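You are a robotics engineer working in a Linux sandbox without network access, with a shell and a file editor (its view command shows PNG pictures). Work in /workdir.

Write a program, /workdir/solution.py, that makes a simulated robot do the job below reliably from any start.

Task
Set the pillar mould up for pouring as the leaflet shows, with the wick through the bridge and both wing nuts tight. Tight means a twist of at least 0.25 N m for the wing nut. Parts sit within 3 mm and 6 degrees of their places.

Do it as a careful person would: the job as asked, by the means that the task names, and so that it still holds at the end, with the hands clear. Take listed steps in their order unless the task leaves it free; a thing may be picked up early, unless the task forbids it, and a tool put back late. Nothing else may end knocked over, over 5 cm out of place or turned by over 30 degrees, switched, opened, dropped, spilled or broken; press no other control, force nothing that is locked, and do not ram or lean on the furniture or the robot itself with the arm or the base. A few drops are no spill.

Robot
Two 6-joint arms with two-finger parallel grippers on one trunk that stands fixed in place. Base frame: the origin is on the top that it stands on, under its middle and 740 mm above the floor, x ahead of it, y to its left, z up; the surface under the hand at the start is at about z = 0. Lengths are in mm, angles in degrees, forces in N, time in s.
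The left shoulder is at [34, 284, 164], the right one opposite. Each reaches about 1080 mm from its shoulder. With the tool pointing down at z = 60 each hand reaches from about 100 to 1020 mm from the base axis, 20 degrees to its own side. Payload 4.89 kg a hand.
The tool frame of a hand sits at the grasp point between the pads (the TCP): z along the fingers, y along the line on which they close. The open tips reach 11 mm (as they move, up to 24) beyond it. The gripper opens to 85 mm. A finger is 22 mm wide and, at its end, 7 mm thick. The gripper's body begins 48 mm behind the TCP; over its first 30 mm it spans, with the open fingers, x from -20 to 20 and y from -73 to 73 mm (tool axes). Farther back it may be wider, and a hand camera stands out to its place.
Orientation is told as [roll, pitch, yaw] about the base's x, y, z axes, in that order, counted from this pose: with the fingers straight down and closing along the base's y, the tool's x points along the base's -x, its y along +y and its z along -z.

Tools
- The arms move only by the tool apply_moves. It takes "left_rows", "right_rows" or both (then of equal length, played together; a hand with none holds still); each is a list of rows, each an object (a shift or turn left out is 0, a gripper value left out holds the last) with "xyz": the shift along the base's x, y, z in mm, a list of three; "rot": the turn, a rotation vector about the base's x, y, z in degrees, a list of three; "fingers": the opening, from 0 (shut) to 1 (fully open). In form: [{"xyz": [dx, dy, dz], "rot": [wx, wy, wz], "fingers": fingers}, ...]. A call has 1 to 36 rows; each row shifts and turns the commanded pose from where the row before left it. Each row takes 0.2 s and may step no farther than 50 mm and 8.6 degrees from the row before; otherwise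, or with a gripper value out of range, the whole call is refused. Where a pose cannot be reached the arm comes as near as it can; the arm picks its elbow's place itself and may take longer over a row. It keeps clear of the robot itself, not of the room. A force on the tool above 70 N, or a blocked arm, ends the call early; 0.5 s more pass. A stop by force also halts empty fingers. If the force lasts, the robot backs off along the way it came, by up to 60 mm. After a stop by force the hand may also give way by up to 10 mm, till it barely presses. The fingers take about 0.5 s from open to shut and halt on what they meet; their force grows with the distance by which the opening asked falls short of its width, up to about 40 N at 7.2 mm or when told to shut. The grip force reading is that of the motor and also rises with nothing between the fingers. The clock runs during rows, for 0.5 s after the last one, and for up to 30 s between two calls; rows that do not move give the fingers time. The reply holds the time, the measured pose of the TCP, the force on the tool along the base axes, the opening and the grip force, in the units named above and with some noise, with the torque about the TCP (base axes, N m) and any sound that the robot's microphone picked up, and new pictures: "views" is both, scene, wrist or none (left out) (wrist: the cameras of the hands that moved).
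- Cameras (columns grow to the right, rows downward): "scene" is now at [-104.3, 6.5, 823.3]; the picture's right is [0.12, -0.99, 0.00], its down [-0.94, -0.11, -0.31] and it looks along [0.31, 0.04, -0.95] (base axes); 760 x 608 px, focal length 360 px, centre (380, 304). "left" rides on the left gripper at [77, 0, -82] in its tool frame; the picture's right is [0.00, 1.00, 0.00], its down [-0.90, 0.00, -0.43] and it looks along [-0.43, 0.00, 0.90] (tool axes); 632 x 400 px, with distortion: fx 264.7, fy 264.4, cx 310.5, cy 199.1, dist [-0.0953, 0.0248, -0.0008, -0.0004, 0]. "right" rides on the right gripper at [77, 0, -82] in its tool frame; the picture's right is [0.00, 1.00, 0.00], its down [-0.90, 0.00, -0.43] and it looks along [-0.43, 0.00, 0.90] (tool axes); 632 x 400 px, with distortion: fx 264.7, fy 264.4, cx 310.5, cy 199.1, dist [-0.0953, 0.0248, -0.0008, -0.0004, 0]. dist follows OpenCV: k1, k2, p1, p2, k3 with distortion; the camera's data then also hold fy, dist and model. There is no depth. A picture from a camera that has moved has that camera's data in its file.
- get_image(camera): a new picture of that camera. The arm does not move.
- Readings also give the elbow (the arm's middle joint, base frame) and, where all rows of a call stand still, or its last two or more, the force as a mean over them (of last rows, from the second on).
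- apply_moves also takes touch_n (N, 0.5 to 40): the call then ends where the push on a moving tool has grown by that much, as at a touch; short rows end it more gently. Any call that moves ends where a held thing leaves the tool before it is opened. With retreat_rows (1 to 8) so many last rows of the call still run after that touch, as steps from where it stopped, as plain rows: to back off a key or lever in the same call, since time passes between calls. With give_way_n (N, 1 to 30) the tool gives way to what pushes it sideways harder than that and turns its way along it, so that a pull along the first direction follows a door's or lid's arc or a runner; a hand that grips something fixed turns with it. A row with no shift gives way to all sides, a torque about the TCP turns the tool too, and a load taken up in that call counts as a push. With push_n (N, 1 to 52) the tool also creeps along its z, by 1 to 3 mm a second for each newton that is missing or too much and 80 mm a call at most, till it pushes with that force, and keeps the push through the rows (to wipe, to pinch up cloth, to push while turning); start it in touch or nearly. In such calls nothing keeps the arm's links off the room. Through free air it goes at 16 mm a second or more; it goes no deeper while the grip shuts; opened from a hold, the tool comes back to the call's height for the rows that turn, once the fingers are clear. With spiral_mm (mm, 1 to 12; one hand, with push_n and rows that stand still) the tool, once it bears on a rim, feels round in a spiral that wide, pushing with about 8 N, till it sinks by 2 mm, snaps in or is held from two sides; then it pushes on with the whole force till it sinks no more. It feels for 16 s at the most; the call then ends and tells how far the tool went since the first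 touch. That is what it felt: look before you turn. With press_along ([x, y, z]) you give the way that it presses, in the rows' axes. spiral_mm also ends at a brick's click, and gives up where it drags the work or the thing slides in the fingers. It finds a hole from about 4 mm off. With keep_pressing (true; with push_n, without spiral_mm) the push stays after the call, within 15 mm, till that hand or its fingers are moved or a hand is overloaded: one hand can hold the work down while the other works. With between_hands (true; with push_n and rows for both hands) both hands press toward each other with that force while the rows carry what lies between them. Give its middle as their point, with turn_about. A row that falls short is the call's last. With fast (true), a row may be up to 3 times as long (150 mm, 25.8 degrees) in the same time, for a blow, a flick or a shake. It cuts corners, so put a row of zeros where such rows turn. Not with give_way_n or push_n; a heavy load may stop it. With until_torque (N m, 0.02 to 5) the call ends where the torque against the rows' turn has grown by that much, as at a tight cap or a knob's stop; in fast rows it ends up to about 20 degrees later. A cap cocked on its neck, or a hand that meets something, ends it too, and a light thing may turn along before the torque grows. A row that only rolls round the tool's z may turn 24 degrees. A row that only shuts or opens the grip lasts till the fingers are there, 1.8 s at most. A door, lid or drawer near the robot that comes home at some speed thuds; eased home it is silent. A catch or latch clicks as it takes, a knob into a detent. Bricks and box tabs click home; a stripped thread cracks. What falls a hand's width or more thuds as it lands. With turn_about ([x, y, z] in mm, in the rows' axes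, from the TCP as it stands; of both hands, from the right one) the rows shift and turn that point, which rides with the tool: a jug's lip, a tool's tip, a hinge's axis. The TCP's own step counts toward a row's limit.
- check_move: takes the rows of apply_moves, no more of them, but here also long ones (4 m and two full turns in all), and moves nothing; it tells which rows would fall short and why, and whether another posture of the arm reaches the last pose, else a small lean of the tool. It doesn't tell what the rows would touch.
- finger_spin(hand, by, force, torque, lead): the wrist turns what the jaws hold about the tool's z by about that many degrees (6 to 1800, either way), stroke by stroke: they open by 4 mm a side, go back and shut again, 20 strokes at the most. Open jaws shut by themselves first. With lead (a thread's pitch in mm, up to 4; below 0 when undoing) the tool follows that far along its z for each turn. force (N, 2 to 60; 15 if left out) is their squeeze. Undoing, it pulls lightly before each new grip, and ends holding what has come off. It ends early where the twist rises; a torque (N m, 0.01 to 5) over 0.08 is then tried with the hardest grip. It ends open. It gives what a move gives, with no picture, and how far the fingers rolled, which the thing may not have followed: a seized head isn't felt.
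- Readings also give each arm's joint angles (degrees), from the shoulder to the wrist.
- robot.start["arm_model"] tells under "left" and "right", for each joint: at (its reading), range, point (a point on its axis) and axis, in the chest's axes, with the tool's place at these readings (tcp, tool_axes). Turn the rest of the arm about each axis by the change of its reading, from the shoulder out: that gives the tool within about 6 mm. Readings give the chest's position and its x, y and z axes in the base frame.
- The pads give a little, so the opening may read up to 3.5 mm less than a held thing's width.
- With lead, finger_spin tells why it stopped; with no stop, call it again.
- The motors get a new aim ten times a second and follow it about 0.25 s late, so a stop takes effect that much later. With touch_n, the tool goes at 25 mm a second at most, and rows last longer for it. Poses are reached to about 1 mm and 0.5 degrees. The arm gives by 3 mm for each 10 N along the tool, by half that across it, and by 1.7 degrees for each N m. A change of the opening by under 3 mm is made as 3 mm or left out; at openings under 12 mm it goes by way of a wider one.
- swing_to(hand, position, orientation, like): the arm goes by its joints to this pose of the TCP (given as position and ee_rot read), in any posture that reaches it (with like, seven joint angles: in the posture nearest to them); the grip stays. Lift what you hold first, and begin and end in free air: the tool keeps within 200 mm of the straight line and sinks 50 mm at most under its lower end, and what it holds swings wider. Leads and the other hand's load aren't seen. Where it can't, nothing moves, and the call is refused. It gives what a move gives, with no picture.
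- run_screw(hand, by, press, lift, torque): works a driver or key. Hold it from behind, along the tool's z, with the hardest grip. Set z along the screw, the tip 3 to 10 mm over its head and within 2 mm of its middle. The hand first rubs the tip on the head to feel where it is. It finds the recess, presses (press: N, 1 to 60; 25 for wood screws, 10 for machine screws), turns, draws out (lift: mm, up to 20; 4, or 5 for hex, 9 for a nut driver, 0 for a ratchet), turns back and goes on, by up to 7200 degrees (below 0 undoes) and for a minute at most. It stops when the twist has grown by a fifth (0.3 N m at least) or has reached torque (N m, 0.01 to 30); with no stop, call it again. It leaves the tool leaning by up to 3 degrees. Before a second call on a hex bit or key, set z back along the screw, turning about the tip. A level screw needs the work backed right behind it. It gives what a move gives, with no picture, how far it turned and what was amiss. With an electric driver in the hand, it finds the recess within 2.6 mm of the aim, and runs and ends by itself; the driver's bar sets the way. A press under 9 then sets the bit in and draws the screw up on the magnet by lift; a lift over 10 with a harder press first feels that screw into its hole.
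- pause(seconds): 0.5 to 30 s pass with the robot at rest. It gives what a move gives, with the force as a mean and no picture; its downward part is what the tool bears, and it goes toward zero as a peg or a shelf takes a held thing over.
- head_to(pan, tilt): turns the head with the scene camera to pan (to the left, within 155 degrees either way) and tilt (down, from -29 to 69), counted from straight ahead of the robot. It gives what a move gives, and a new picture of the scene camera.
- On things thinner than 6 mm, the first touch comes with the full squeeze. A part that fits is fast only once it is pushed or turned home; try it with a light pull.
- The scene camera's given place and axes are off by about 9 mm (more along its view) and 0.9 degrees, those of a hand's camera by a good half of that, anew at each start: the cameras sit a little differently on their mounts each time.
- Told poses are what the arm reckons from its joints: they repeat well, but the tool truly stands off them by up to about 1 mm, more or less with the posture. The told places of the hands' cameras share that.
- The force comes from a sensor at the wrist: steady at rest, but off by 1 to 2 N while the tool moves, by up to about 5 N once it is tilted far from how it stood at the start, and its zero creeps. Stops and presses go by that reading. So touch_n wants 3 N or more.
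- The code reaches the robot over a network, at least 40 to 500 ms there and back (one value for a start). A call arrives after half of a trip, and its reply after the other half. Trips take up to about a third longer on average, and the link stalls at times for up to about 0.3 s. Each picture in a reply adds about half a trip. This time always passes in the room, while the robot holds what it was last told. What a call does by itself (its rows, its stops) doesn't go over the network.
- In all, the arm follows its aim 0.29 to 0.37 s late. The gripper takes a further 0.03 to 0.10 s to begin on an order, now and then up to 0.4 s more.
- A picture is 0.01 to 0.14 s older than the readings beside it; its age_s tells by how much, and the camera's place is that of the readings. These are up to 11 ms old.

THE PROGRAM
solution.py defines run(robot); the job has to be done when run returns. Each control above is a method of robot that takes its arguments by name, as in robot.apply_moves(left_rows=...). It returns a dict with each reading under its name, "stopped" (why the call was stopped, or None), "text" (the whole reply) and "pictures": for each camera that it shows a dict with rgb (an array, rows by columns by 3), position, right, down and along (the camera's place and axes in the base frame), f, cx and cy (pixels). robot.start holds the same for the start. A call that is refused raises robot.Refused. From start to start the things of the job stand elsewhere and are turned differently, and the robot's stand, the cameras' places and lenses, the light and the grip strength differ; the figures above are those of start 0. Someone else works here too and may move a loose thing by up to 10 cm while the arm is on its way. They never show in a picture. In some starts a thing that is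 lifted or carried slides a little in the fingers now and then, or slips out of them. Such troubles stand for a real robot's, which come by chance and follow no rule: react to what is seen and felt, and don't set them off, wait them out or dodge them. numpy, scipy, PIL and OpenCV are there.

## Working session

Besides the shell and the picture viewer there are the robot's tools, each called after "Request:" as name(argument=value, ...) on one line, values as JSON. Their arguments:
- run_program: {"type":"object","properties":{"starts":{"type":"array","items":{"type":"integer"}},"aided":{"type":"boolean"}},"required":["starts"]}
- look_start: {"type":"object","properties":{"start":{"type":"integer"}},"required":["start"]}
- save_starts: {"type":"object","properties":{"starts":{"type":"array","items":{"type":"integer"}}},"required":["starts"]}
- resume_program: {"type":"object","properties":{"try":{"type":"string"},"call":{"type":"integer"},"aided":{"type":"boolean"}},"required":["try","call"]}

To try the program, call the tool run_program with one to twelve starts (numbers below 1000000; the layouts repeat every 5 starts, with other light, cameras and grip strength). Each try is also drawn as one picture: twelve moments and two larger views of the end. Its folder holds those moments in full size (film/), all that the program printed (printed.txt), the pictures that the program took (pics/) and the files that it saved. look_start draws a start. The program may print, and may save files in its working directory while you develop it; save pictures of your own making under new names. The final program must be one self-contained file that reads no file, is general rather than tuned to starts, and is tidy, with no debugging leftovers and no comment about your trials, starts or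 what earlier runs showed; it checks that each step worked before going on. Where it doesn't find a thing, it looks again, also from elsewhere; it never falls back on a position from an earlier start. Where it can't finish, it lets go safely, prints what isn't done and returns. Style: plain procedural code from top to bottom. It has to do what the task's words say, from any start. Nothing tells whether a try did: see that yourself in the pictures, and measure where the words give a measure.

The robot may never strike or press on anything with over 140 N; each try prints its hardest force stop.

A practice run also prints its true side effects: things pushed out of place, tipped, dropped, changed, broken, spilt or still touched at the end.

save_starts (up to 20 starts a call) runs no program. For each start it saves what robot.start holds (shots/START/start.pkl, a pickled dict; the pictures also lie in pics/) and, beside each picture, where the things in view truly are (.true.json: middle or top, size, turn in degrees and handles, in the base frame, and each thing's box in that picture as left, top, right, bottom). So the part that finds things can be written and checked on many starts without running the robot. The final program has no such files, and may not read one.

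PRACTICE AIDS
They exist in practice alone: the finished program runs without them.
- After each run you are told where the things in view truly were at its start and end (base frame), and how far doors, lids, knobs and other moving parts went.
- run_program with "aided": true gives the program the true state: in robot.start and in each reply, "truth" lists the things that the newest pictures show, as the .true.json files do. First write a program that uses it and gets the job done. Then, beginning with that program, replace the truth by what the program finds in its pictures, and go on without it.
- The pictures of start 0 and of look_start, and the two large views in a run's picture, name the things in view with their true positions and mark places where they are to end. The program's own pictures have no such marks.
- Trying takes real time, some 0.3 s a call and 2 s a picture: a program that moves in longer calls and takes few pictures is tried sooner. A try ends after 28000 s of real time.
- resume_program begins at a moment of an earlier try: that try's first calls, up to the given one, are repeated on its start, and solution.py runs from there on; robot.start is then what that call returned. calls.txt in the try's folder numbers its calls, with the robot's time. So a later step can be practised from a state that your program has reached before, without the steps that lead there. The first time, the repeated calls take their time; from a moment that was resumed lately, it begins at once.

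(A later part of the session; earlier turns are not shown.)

View /workdir/tmp/m0.png

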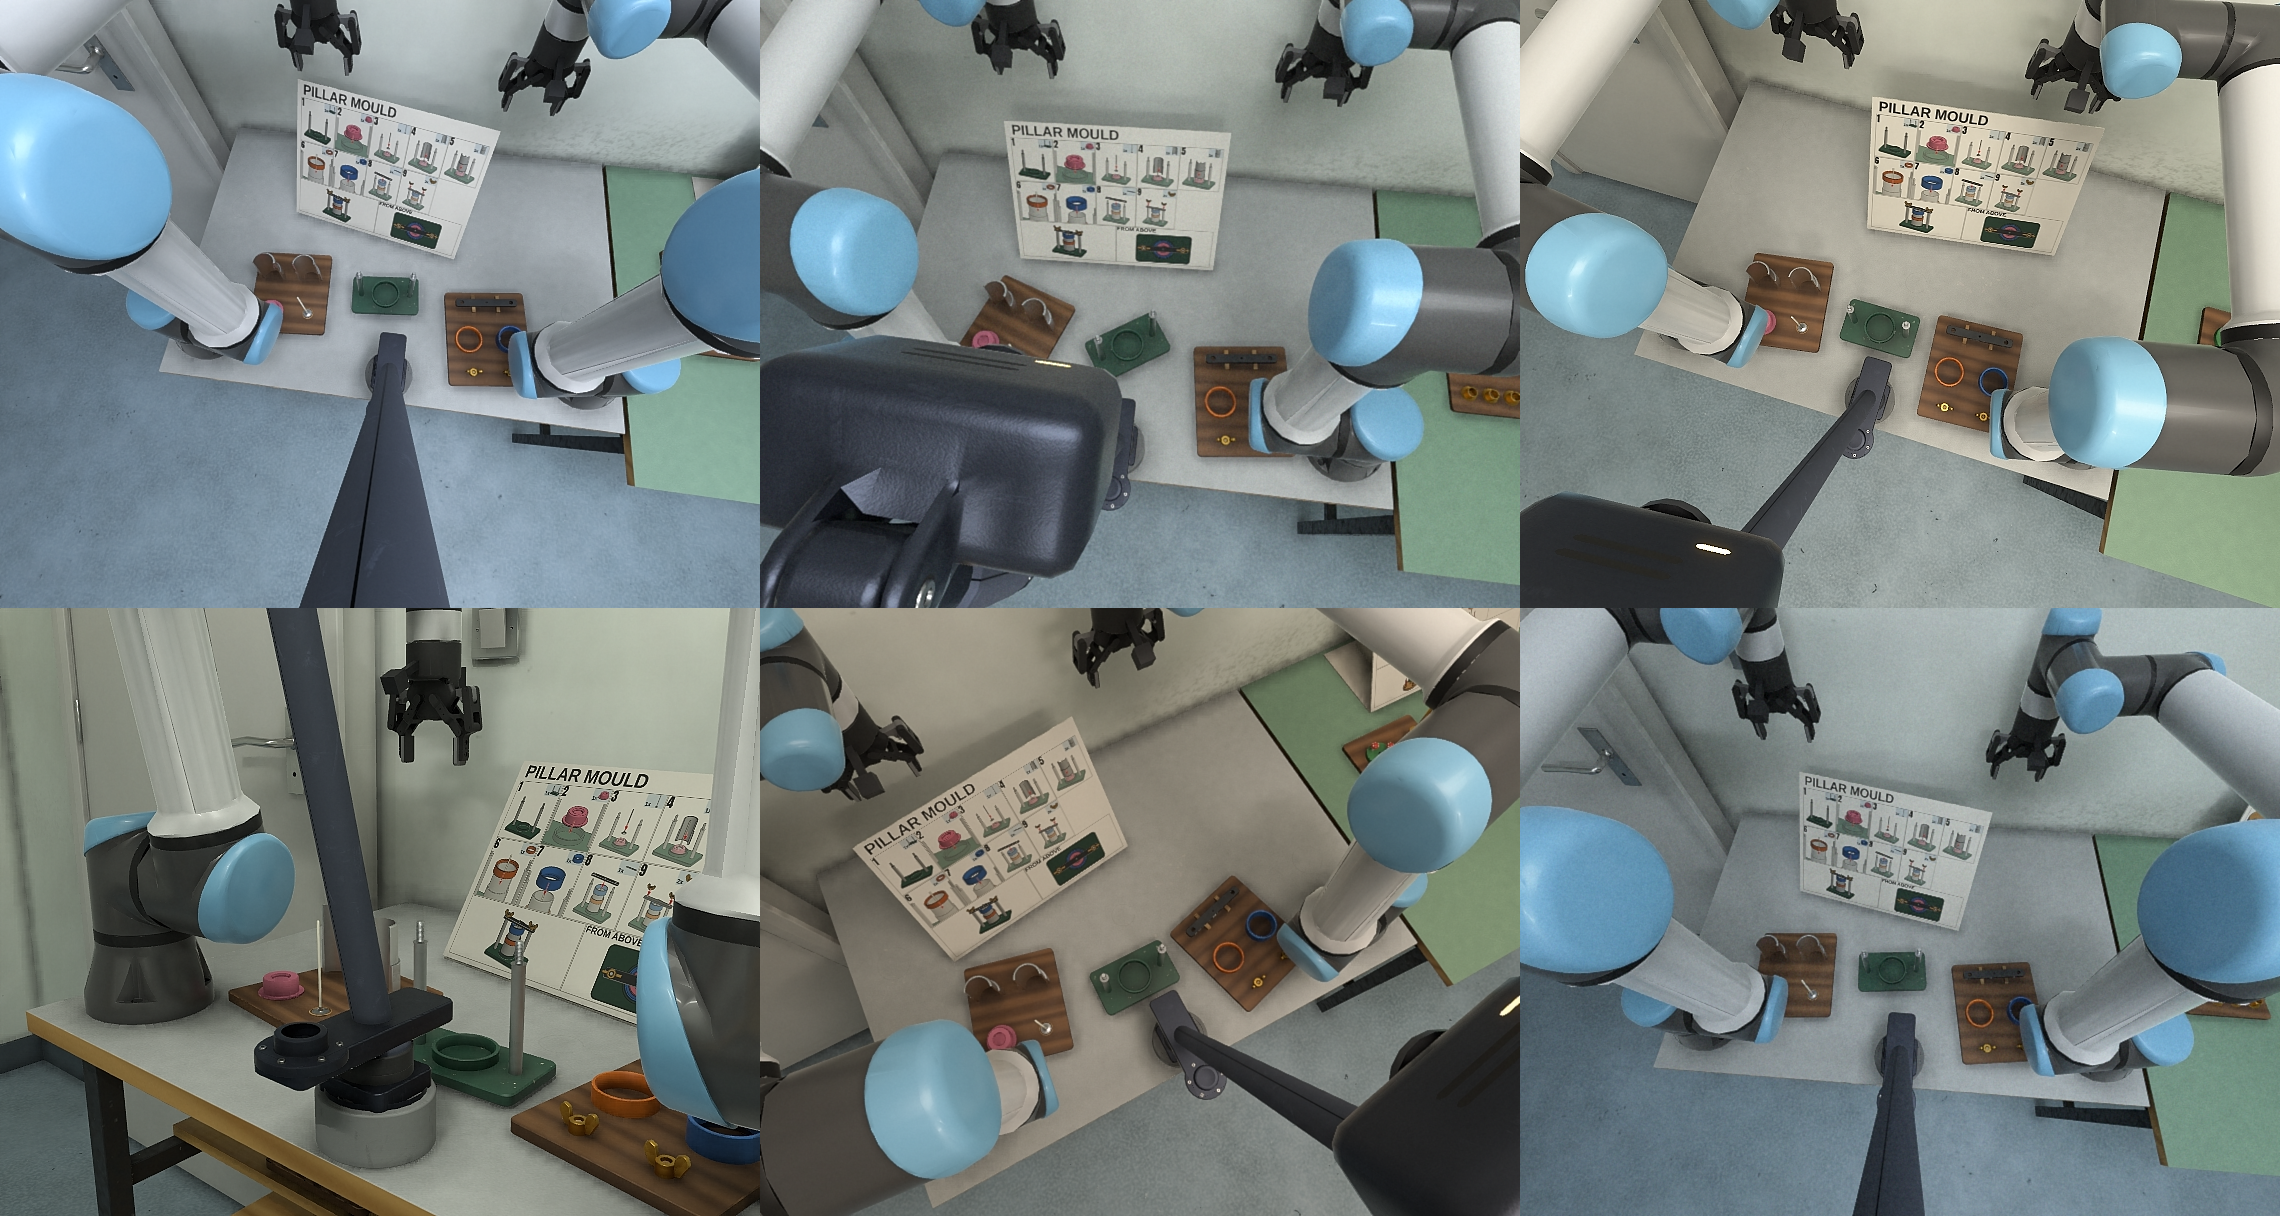

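View /workdir/tmp/m6.png

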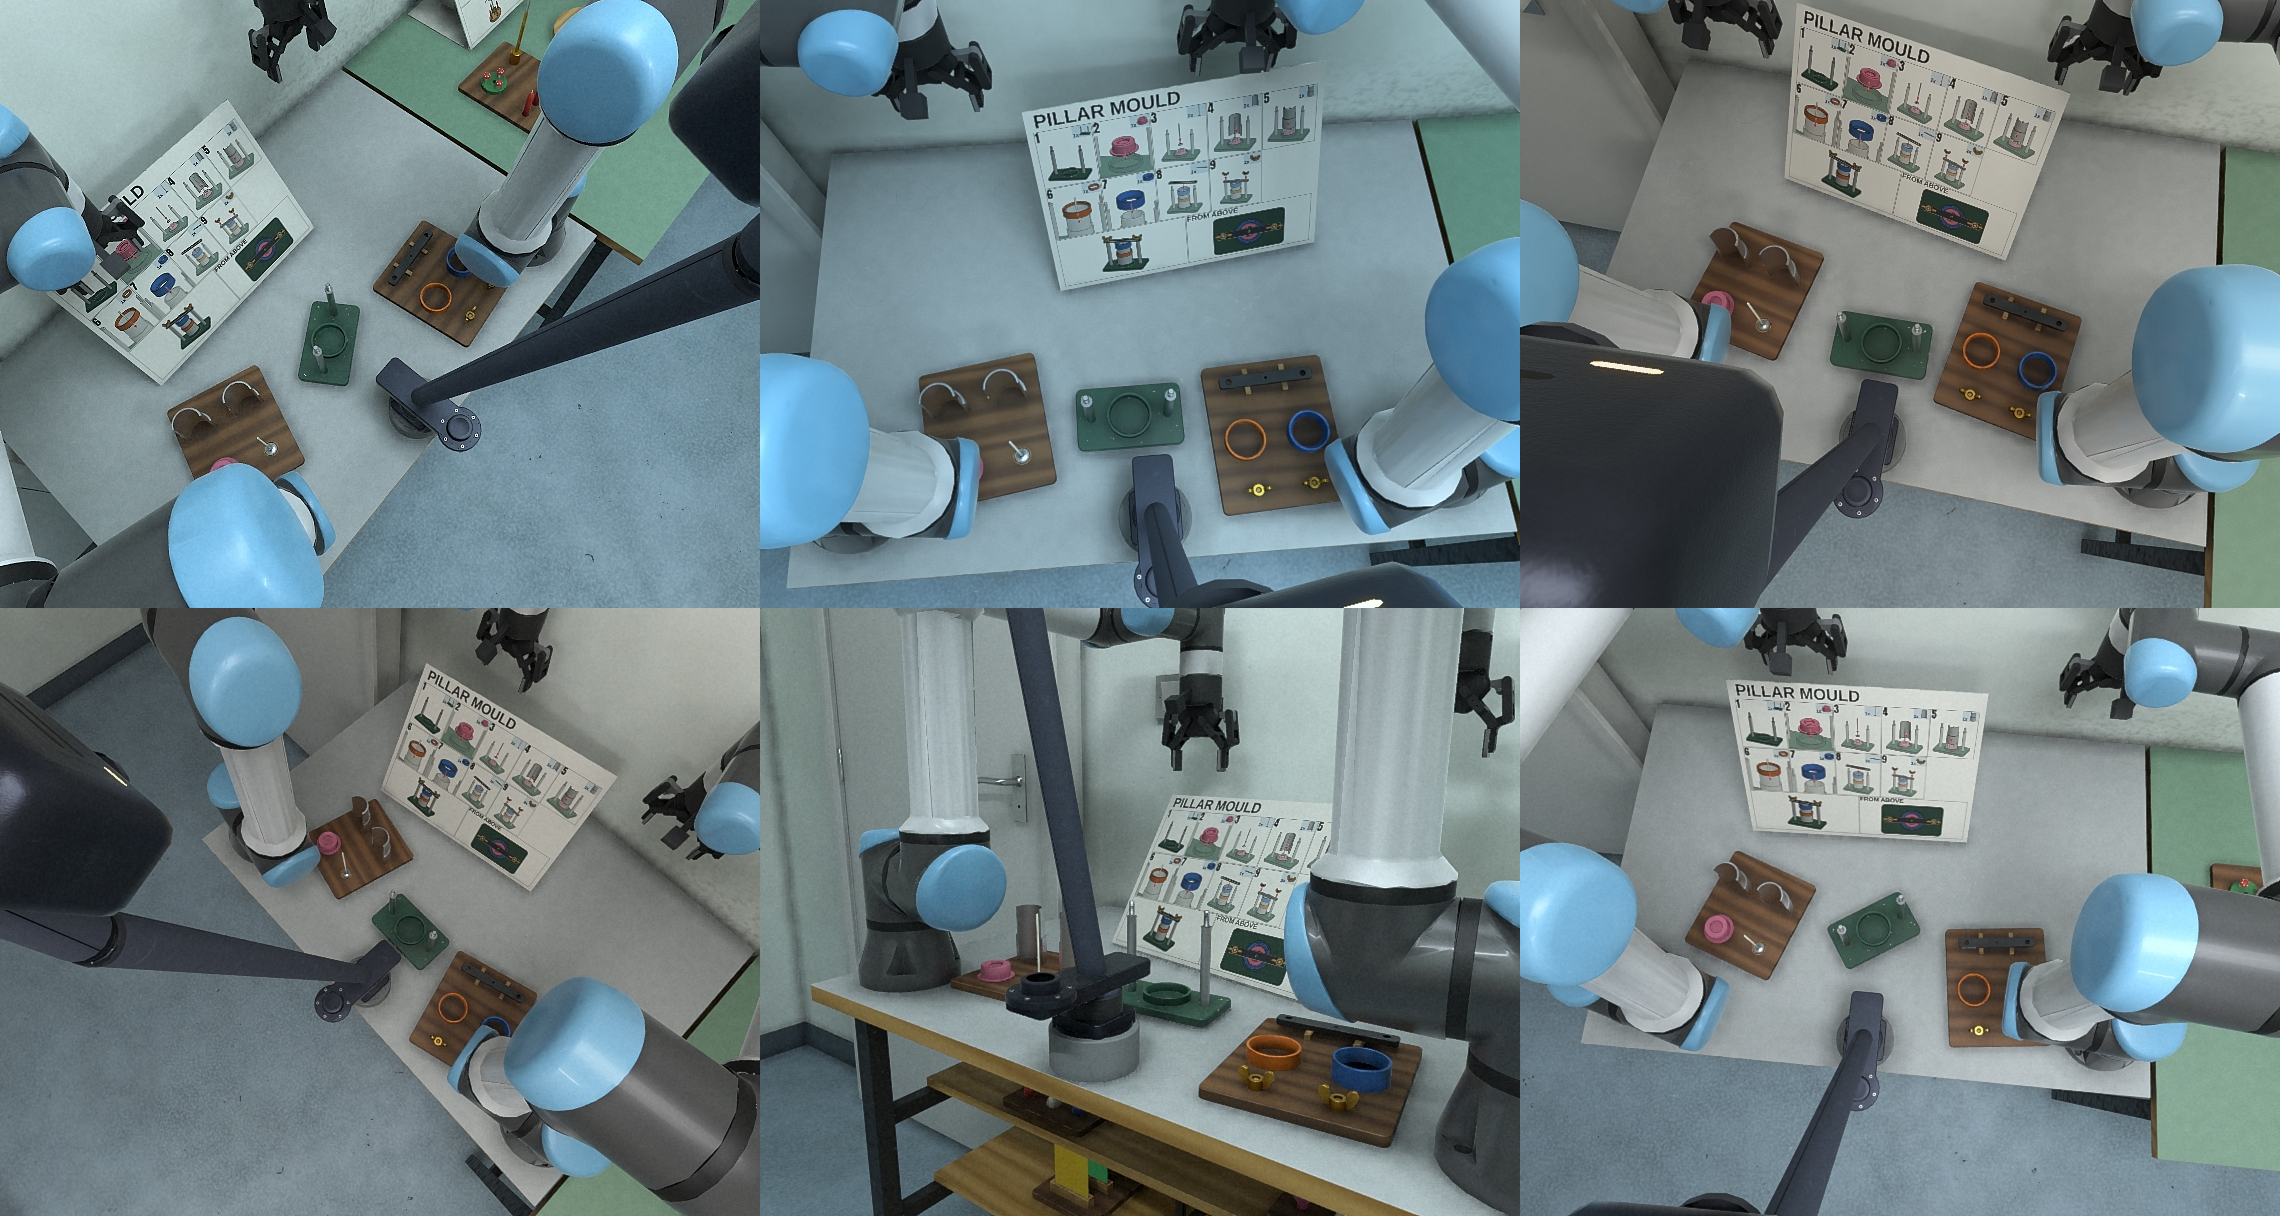

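```bash
cd /workdir; python3 -c "
import json
for s in range(0,20):
    d={}
    for c in ['scene','left','right']:
        for t in json.load(open(f'shots/{s}/pics/000_{c}.true.json'))['things']:
            d[(t['name'],tuple(t['centre']))]=t
    if s%5 in (0,1,2,3,4):
        print(s,[ (k[0][-6:],[int(v) for v in k[1][:2]],t.get('yaw')) for k,t in d.items() if k[0] in('mould stand','shell board','collar board','pillar mould leaflet','wick bridge')])
"
```

```text
0 [(' stand', [188, 30], -85.0), ('bridge', [193, -203], -83.0), ('eaflet', [441, 61], -101.0)]
1 [(' stand', [201, 7], -57.0), ('bridge', [195, -221], -84.0), ('eaflet', [483, 58], -88.0)]
2 [(' stand', [148, 25], -90.0), ('bridge', [188, -180], -87.0), ('eaflet', [482, -74], -82.0)]
3 [(' stand', [152, 19], -88.0), ('eaflet', [476, 30], -101.0), (' board', [207, 252], -100.0)]
4 [(' stand', [143, 19], -90.0), ('bridge', [186, -178], -74.0), ('eaflet', [462, 125], -81.0)]
5 [(' stand', [188, 30], -85.0), ('bridge', [193, -203], -83.0), ('eaflet', [441, 61], -101.0)]
6 [(' stand', [201, 7], -57.0), ('bridge', [195, -221], -84.0), ('eaflet', [483, 58], -88.0), (' board', [211, 240], -110.0)]
7 [(' stand', [148, 25], -90.0), ('bridge', [188, -180], -87.0), ('eaflet', [482, -74], -82.0)]
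8 [(' stand', [152, 19], -88.0), ('bridge', [246, -199], -100.0), ('eaflet', [476, 30], -101.0), (' board', [207, 252], -100.0), (' board', [170, -186], -100.0)]
9 [(' stand', [143, 19], -90.0), ('bridge', [186, -178], -74.0), ('eaflet', [462, 125], -81.0)]
10 [(' stand', [188, 30], -85.0), ('bridge', [193, -203], -83.0), ('eaflet', [441, 61], -101.0)]
11 [(' stand', [201, 7], -57.0), ('bridge', [195, -221], -84.0), ('eaflet', [483, 58], -88.0)]
12 [(' stand', [148, 25], -90.0), ('bridge', [188, -180], -87.0), ('eaflet', [482, -74], -82.0)]
13 [(' stand', [152, 19], -88.0), ('bridge', [246, -199], -100.0), ('eaflet', [476, 30], -101.0), (' board', [207, 252], -100.0)]
14 [(' stand', [143, 19], -90.0), ('bridge', [186, -178], -74.0), ('eaflet', [462, 125], -81.0)]
15 [(' stand', [188, 30], -85.0), ('bridge', [193, -203], -83.0), ('eaflet', [441, 61], -101.0)]
16 [(' stand', [201, 7], -57.0), ('bridge', [195, -221], -84.0), ('eaflet', [483, 58], -88.0)]
17 [(' stand', [148, 25], -90.0), ('bridge', [188, -180], -87.0), ('eaflet', [482, -74], -82.0)]
18 [(' stand', [152, 19], -88.0), ('bridge', [246, -199], -100.0), ('eaflet', [476, 30], -101.0)]
19 [(' stand', [143, 19], -90.0), ('bridge', [186, -178], -74.0), ('eaflet', [462, 125], -81.0)]
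```

```bash
cd /workdir; mkdir -p dev; cat > dev/base.py <<'EOF'
import numpy as np, cv2, pickle
from scipy.spatial.transform import Rotation as Rot

R0 = np.diag([-1.0, 1.0, -1.0])
CAM_T = np.array([77.0, 0, -82])
S = {}

def rotm(rpy):
    return Rot.from_euler('xyz', rpy, degrees=True).as_matrix() @ R0

def pose(h):
    r = S['r']
    return np.array(r[h + '_position'], float), rotm(r[h + '_ee_rot'])

def rows_to(p0, Ra, p1, Rb, step=45, astep=8, fingers=None):
    rv = Rot.from_matrix(Rb @ Ra.T).as_rotvec(degrees=True)
    d = np.asarray(p1, float) - p0
    n = int(max(1, np.ceil(np.linalg.norm(d) / step), np.ceil(np.linalg.norm(rv) / astep)))
    row = {'xyz': (d / n).tolist(), 'rot': (rv / n).tolist()}
    if fingers is not None: row['fingers'] = fingers
    return [dict(row) for _ in range(n)]

def go(h, p, R=None, fingers=None, step=45, **kw):
    p0, Ra = pose(h)
    if R is None: R = Ra
    rows = rows_to(p0, Ra, p, R, step=step, fingers=fingers)
    while rows:
        S['r'] = S['robot'].apply_moves(**{h + '_rows': rows[:36]}, **kw)
        rows = rows[36:]
    r = S['r']
    print(h, 'go', np.round(p, 1), '->', r[h + '_position'], r[h + '_ee_rot'], 'F', r[h+'_wrist_force'], 'w', r[h+'_gripper_width'], r['stopped'], 't', r['t'])
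    return r

def snap(h, name):
    r = S['robot'].get_image(camera=h)
    pic = r['pictures'][h]
    pickle.dump({'pic': pic, 'pose': pose(h) if h != 'scene' else None, 'truth': r.get('truth')}, open(name + '.pkl', 'wb'))
    return r
EOF
cat dev/base.py > solution.py; cat >> solution.py <<'EOF'

def run(robot):
    S['robot'] = robot; S['r'] = robot.start
    p, _ = pose('left')
    go('left', [p[0], p[1], 400])
    go('left', [250, 150, 400])
    yaw = -11
    R = rotm([0, -38, yaw])
    Rz = Rot.from_euler('z', yaw, degrees=True).as_matrix()
    c = np.array([441, 61, 0.0])
    k = 0
    for up in (0.85, 0.58, 0.3):
        for side in (130, 0, -130):
            pt = c + Rz @ np.array([-96 + 140 * up, side, 265 * up])
            cam = pt - 165 * (Rz @ np.array([0.89, 0, -0.45]))
            tcp = cam - R @ CAM_T
            if up < 0.4:
                R = rotm([0, -15, yaw]); cam = pt - 200 * (Rz @ np.array([0.64, 0, -0.77])); tcp = cam - R @ CAM_T
            r = go('left', tcp, R)
            r = snap('left', f'leaf{k}'); k += 1
    print(r['text'])
    print(r.keys())
    go('left', [250, 100, 300], rotm([0, 0, 0]))
    for i, p in enumerate([[250, 30, 220], [200, 30, 160], [230, 250, 220], [150, 250, 160]]):
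        go('left', p); snap('left', f'v{i}')
    go('left', [250, 280, 300])
    p, _ = pose('right')
    go('right', [p[0], p[1], 400])
    go('right', [250, -200, 400])
    for i, p in enumerate([[200, -200, 200], [200, -200, 80], [120, -200, 80]]):
        go('right', p); snap('right', f'w{i}')
EOF
```

```text
(no output)
```

Request:
run_program(starts=[0], aided=true)

```text
start 0: the program ran to its end; ended at 40 s after 38 calls; force stops 0; side effects: none; picture: runs/003_start0/film.png
truly, at the start (base frame, mm): mould stand middle [188.0, 30.0, 71.0], turned -85.0 degrees; pink mould seal middle [113.0, 287.0, 23.0], turned -86.0 degrees; long wick middle [119.0, 203.0, 66.0], turned -86.0 degrees; mould shell middle [208.0, 300.0, 57.0], turned -86.0 degrees; mould shell middle [215.0, 212.0, 57.0], turned -86.0 degrees; orange clamp band middle [103.0, -167.0, 20.0], turned -83.0 degrees; blue pouring collar middle [113.0, -259.0, 23.0], turned -83.0 degrees; wick bridge middle [193.0, -203.0, 24.0], turned -83.0 degrees; wing nut middle [32.0, -182.0, 22.0], turned -83.0 degrees; wing nut middle [41.0, -261.0, 22.0], turned -83.0 degrees; pillar mould leaflet middle [441.0, 61.0, 133.0], turned -101.0 degrees
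truly, at the end (base frame, mm): mould stand middle [188.0, 30.0, 71.0], turned -85.0 degrees; pink mould seal middle [113.0, 287.0, 23.0], turned -86.0 degrees; long wick middle [119.0, 203.0, 66.0], turned -86.0 degrees; mould shell middle [208.0, 300.0, 57.0], turned -86.0 degrees; mould shell middle [215.0, 212.0, 57.0], turned -86.0 degrees; orange clamp band middle [103.0, -167.0, 20.0], turned -83.0 degrees; blue pouring collar middle [113.0, -259.0, 23.0], turned -83.0 degrees; wick bridge middle [193.0, -203.0, 24.0], turned -83.0 degrees; wing nut middle [32.0, -182.0, 22.0], turned -83.0 degrees; wing nut middle [41.0, -261.0, 22.0], turned -83.0 degrees; collar board middle [116.0, -212.0, 11.0], turned -83.0 degrees; shell board middle [168.0, 253.0, 7.0], turned -86.0 degrees; pillar mould leaflet middle [441.0, 61.0, 133.0], turned -101.0 degrees
left go [526.1 195.3 400. ] -> [525.7, 195.3, 400.0] [0.0, -0.1, 0.0] F [0.1, 0.1, -0.1] w 85.3 None t 1.5
left go [250 150 400] -> [249.8, 150.5, 400.1] [0.0, -0.2, 0.0] F [-0.2, 0.4, -0.8] w 85.3 None t 3.6
left go [453.3 191.  282.3] -> [453.0, 191.1, 282.5] [0.0, -37.4, -10.8] F [0.0, 0.4, -0.2] w 85.3 None t 5.6
left go [428.5  63.4 282.3] -> [428.9, 62.6, 281.9] [0.1, -38.6, -11.2] F [-0.2, 1.7, -0.1] w 85.3 None t 7.4
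left go [403.7 -64.2 282.3] -> [403.6, -64.2, 282.7] [-0.1, -38.1, -11.0] F [0.4, 1.3, -0.3] w 85.3 None t 9.1
left go [416.2 198.2 210.7] -> [416.4, 198.8, 210.2] [-0.3, -37.7, -10.8] F [-0.2, 1.3, 0.0] w 85.3 None t 11.5
left go [391.4  70.6 210.7] -> [391.4, 69.9, 210.8] [0.3, -38.0, -10.9] F [-0.3, 1.4, -0.2] w 85.3 None t 13.1
left go [366.6 -57.  210.7] -> [366.4, -56.7, 210.8] [0.1, -37.9, -11.3] F [0.0, 1.5, -0.2] w 85.3 None t 14.9
left go [381.  205.1 174.2] -> [381.0, 205.7, 174.5] [-0.4, -15.2, -10.9] F [0.1, -0.1, -0.7] w 85.3 None t 17.1
left go [356.2  77.5 174.2] -> [355.6, 76.8, 173.2] [0.5, -15.1, -10.9] F [-0.4, 0.6, 0.0] w 85.3 None t 18.7
left go [331.4 -50.1 174.2] -> [331.5, -50.3, 174.5] [-0.1, -14.7, -11.2] F [-0.8, 0.9, -0.6] w 85.3 None t 20.4
taken
dict_keys(['stopped', 'text', 'taken', 'truth', 'pictures'])
left go [250 100 300] -> [250.2, 100.2, 300.2] [0.0, -0.2, 0.0] F [0.2, -0.7, 0.1] w 85.3 None t 22.6
left go [250  30 220] -> [250.1, 30.6, 219.7] [0.3, 0.0, 0.0] F [-0.3, 0.5, 0.3] w 85.3 None t 23.9
left go [200  30 160] -> [200.0, 29.8, 160.6] [0.1, -0.2, 0.0] F [0.1, 0.5, -0.1] w 85.3 None t 25.4
left go [230 250 220] -> [229.8, 249.8, 220.0] [-0.1, -0.1, 0.0] F [0.2, -0.1, 0.1] w 85.3 None t 27.7
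left go [150 250 160] -> [150.3, 250.0, 159.5] [0.0, -0.3, 0.0] F [-0.2, 0.6, 0.1] w 85.3 None t 29.3
left go [250 280 300] -> [249.7, 280.4, 300.7] [-0.1, -0.1, 0.0] F [-1.2, 0.4, -0.3] w 85.3 None t 31.1
right go [ 520.  -210.3  400. ] -> [519.6, -210.8, 399.3] [0.0, -0.1, 0.0] F [0.2, 0.1, -0.4] w 85.3 None t 32.6
right go [ 250 -200  400] -> [249.8, -199.9, 400.3] [0.0, -0.1, 0.0] F [0.5, -0.2, -0.2] w 85.3 None t 34.7
right go [ 200 -200  200] -> [200.2, -200.3, 200.1] [-0.1, 0.0, 0.0] F [0.2, 0.3, 0.3] w 85.3 None t 36.4
right go [ 200 -200   80] -> [199.9, -199.2, 80.7] [-0.1, 0.1, 0.0] F [0.2, 0.4, 0.0] w 85.3 None t 38.0
right go [ 120 -200   80] -> [120.3, -200.5, 79.4] [0.0, -0.3, 0.0] F [0.3, 0.2, 0.1] w 85.3 None t 39.4
```

```bash
cd /workdir; ls runs/003_start0 runs/003_start0/pics; cat runs/003_start0/calls.txt | head -8; python3 -c "
import cv2,numpy as np,pickle
D='runs/003_start0/'
ims=[cv2.rotate(pickle.load(open(D+f'leaf{k}.pkl','rb'))['pic']['rgb'][:,:,::-1],cv2.ROTATE_180) for k in range(9)]
for i in range(9): cv2.imwrite(f'tmp/leaf{i}.png',cv2.resize(ims[i],None,fx=2.2,fy=2.2,interpolation=cv2.INTER_CUBIC))
cv2.imwrite('tmp/leaf.png',np.vstack([np.hstack(ims[i:i+3]) for i in (0,3,6)]))
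"
```

```text
runs/003_start0:
calls.txt
film
film.png
leaf0.pkl
leaf1.pkl
leaf2.pkl
leaf3.pkl
leaf4.pkl
leaf5.pkl
leaf6.pkl
leaf7.pkl
leaf8.pkl
pics
printed.txt
solution.py
v0.pkl
v1.pkl
v2.pkl
v3.pkl
w0.pkl
w1.pkl
w2.pkl

runs/003_start0/pics:
000_left.json
000_left.png
000_right.json
000_right.png
000_scene.json
000_scene.png
005_left.json
005_left.png
007_left.json
007_left.png
009_left.json
009_left.png
012_left.json
012_left.png
014_left.json
014_left.png
016_left.json
016_left.png
019_left.json
019_left.png
021_left.json
021_left.png
023_left.json
023_left.png
027_left.json
027_left.png
029_left.json
029_left.png
032_left.json
032_left.png
034_left.json
034_left.png
040_right.json
040_right.png
042_right.json
042_right.png
044_right.json
044_right.png
1 1.5 s apply_moves
2 3.6 s apply_moves
3 5.6 s apply_moves
4 5.8 s get_image
5 7.4 s apply_moves
6 7.5 s get_image
7 9.1 s apply_moves
8 9.3 s get_image
```

View /workdir/tmp/leaf.png

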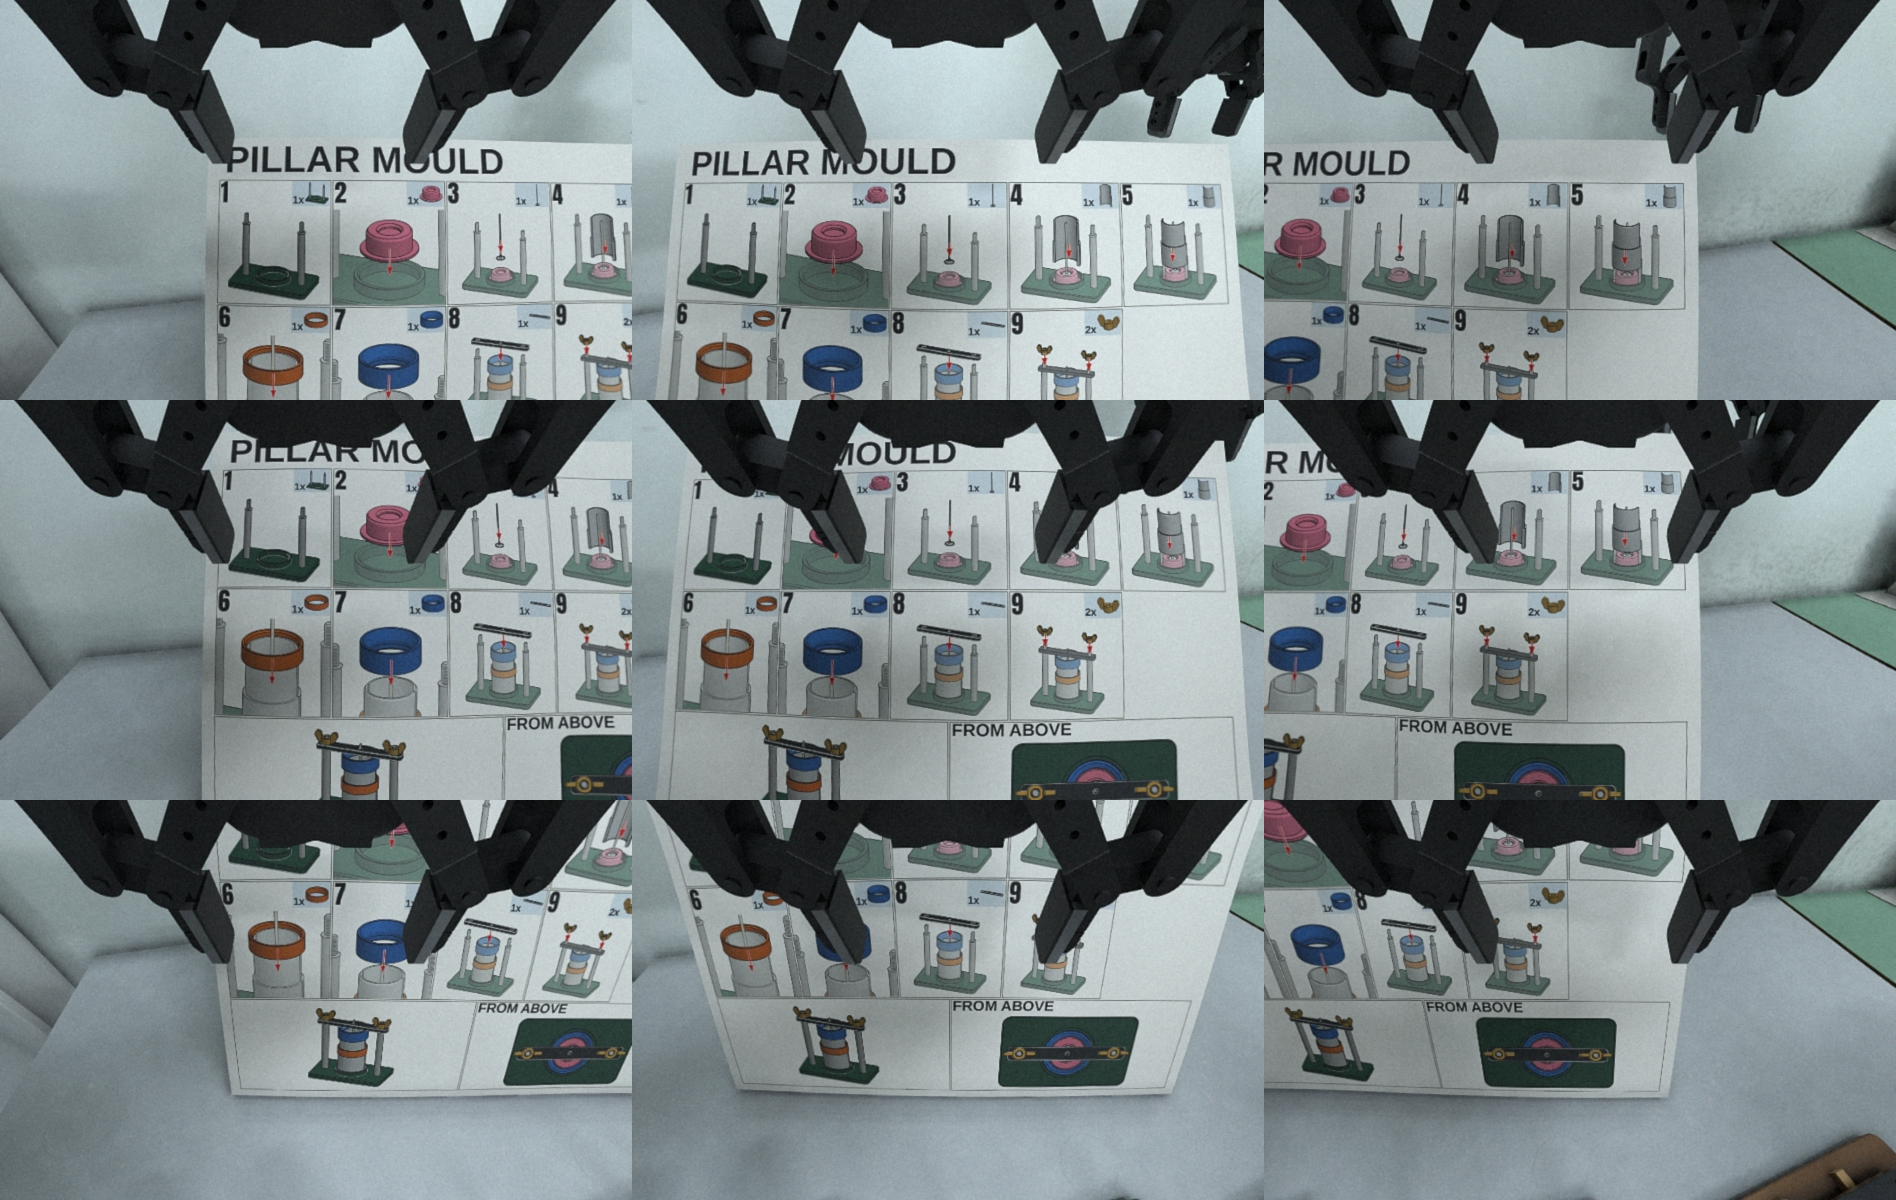

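```bash
cd /workdir; python3 -c "
import cv2,numpy as np,pickle
D='runs/003_start0/'
L=lambda n: cv2.rotate(pickle.load(open(D+n+'.pkl','rb'))['pic']['rgb'][:,:,::-1],cv2.ROTATE_180)
up=lambda im,s: cv2.resize(im,None,fx=s,fy=s,interpolation=cv2.INTER_CUBIC)
a=up(L('leaf1')[180:310,160:600],4)
b=up(L('leaf4')[185:315,40:480],4)
c=up(L('leaf7')[185:315,120:560],4)
cv2.imwrite('tmp/leafz.png',np.vstack([a,b,c]))
ims=[L(n) for n in ['v0','v1','v2','v3','w1','w2']]
cv2.imwrite('tmp/parts.png',up(np.vstack([np.hstack(ims[i:i+2]) for i in (0,2,4)]),1.5))
"
```

```text
(no output)
```

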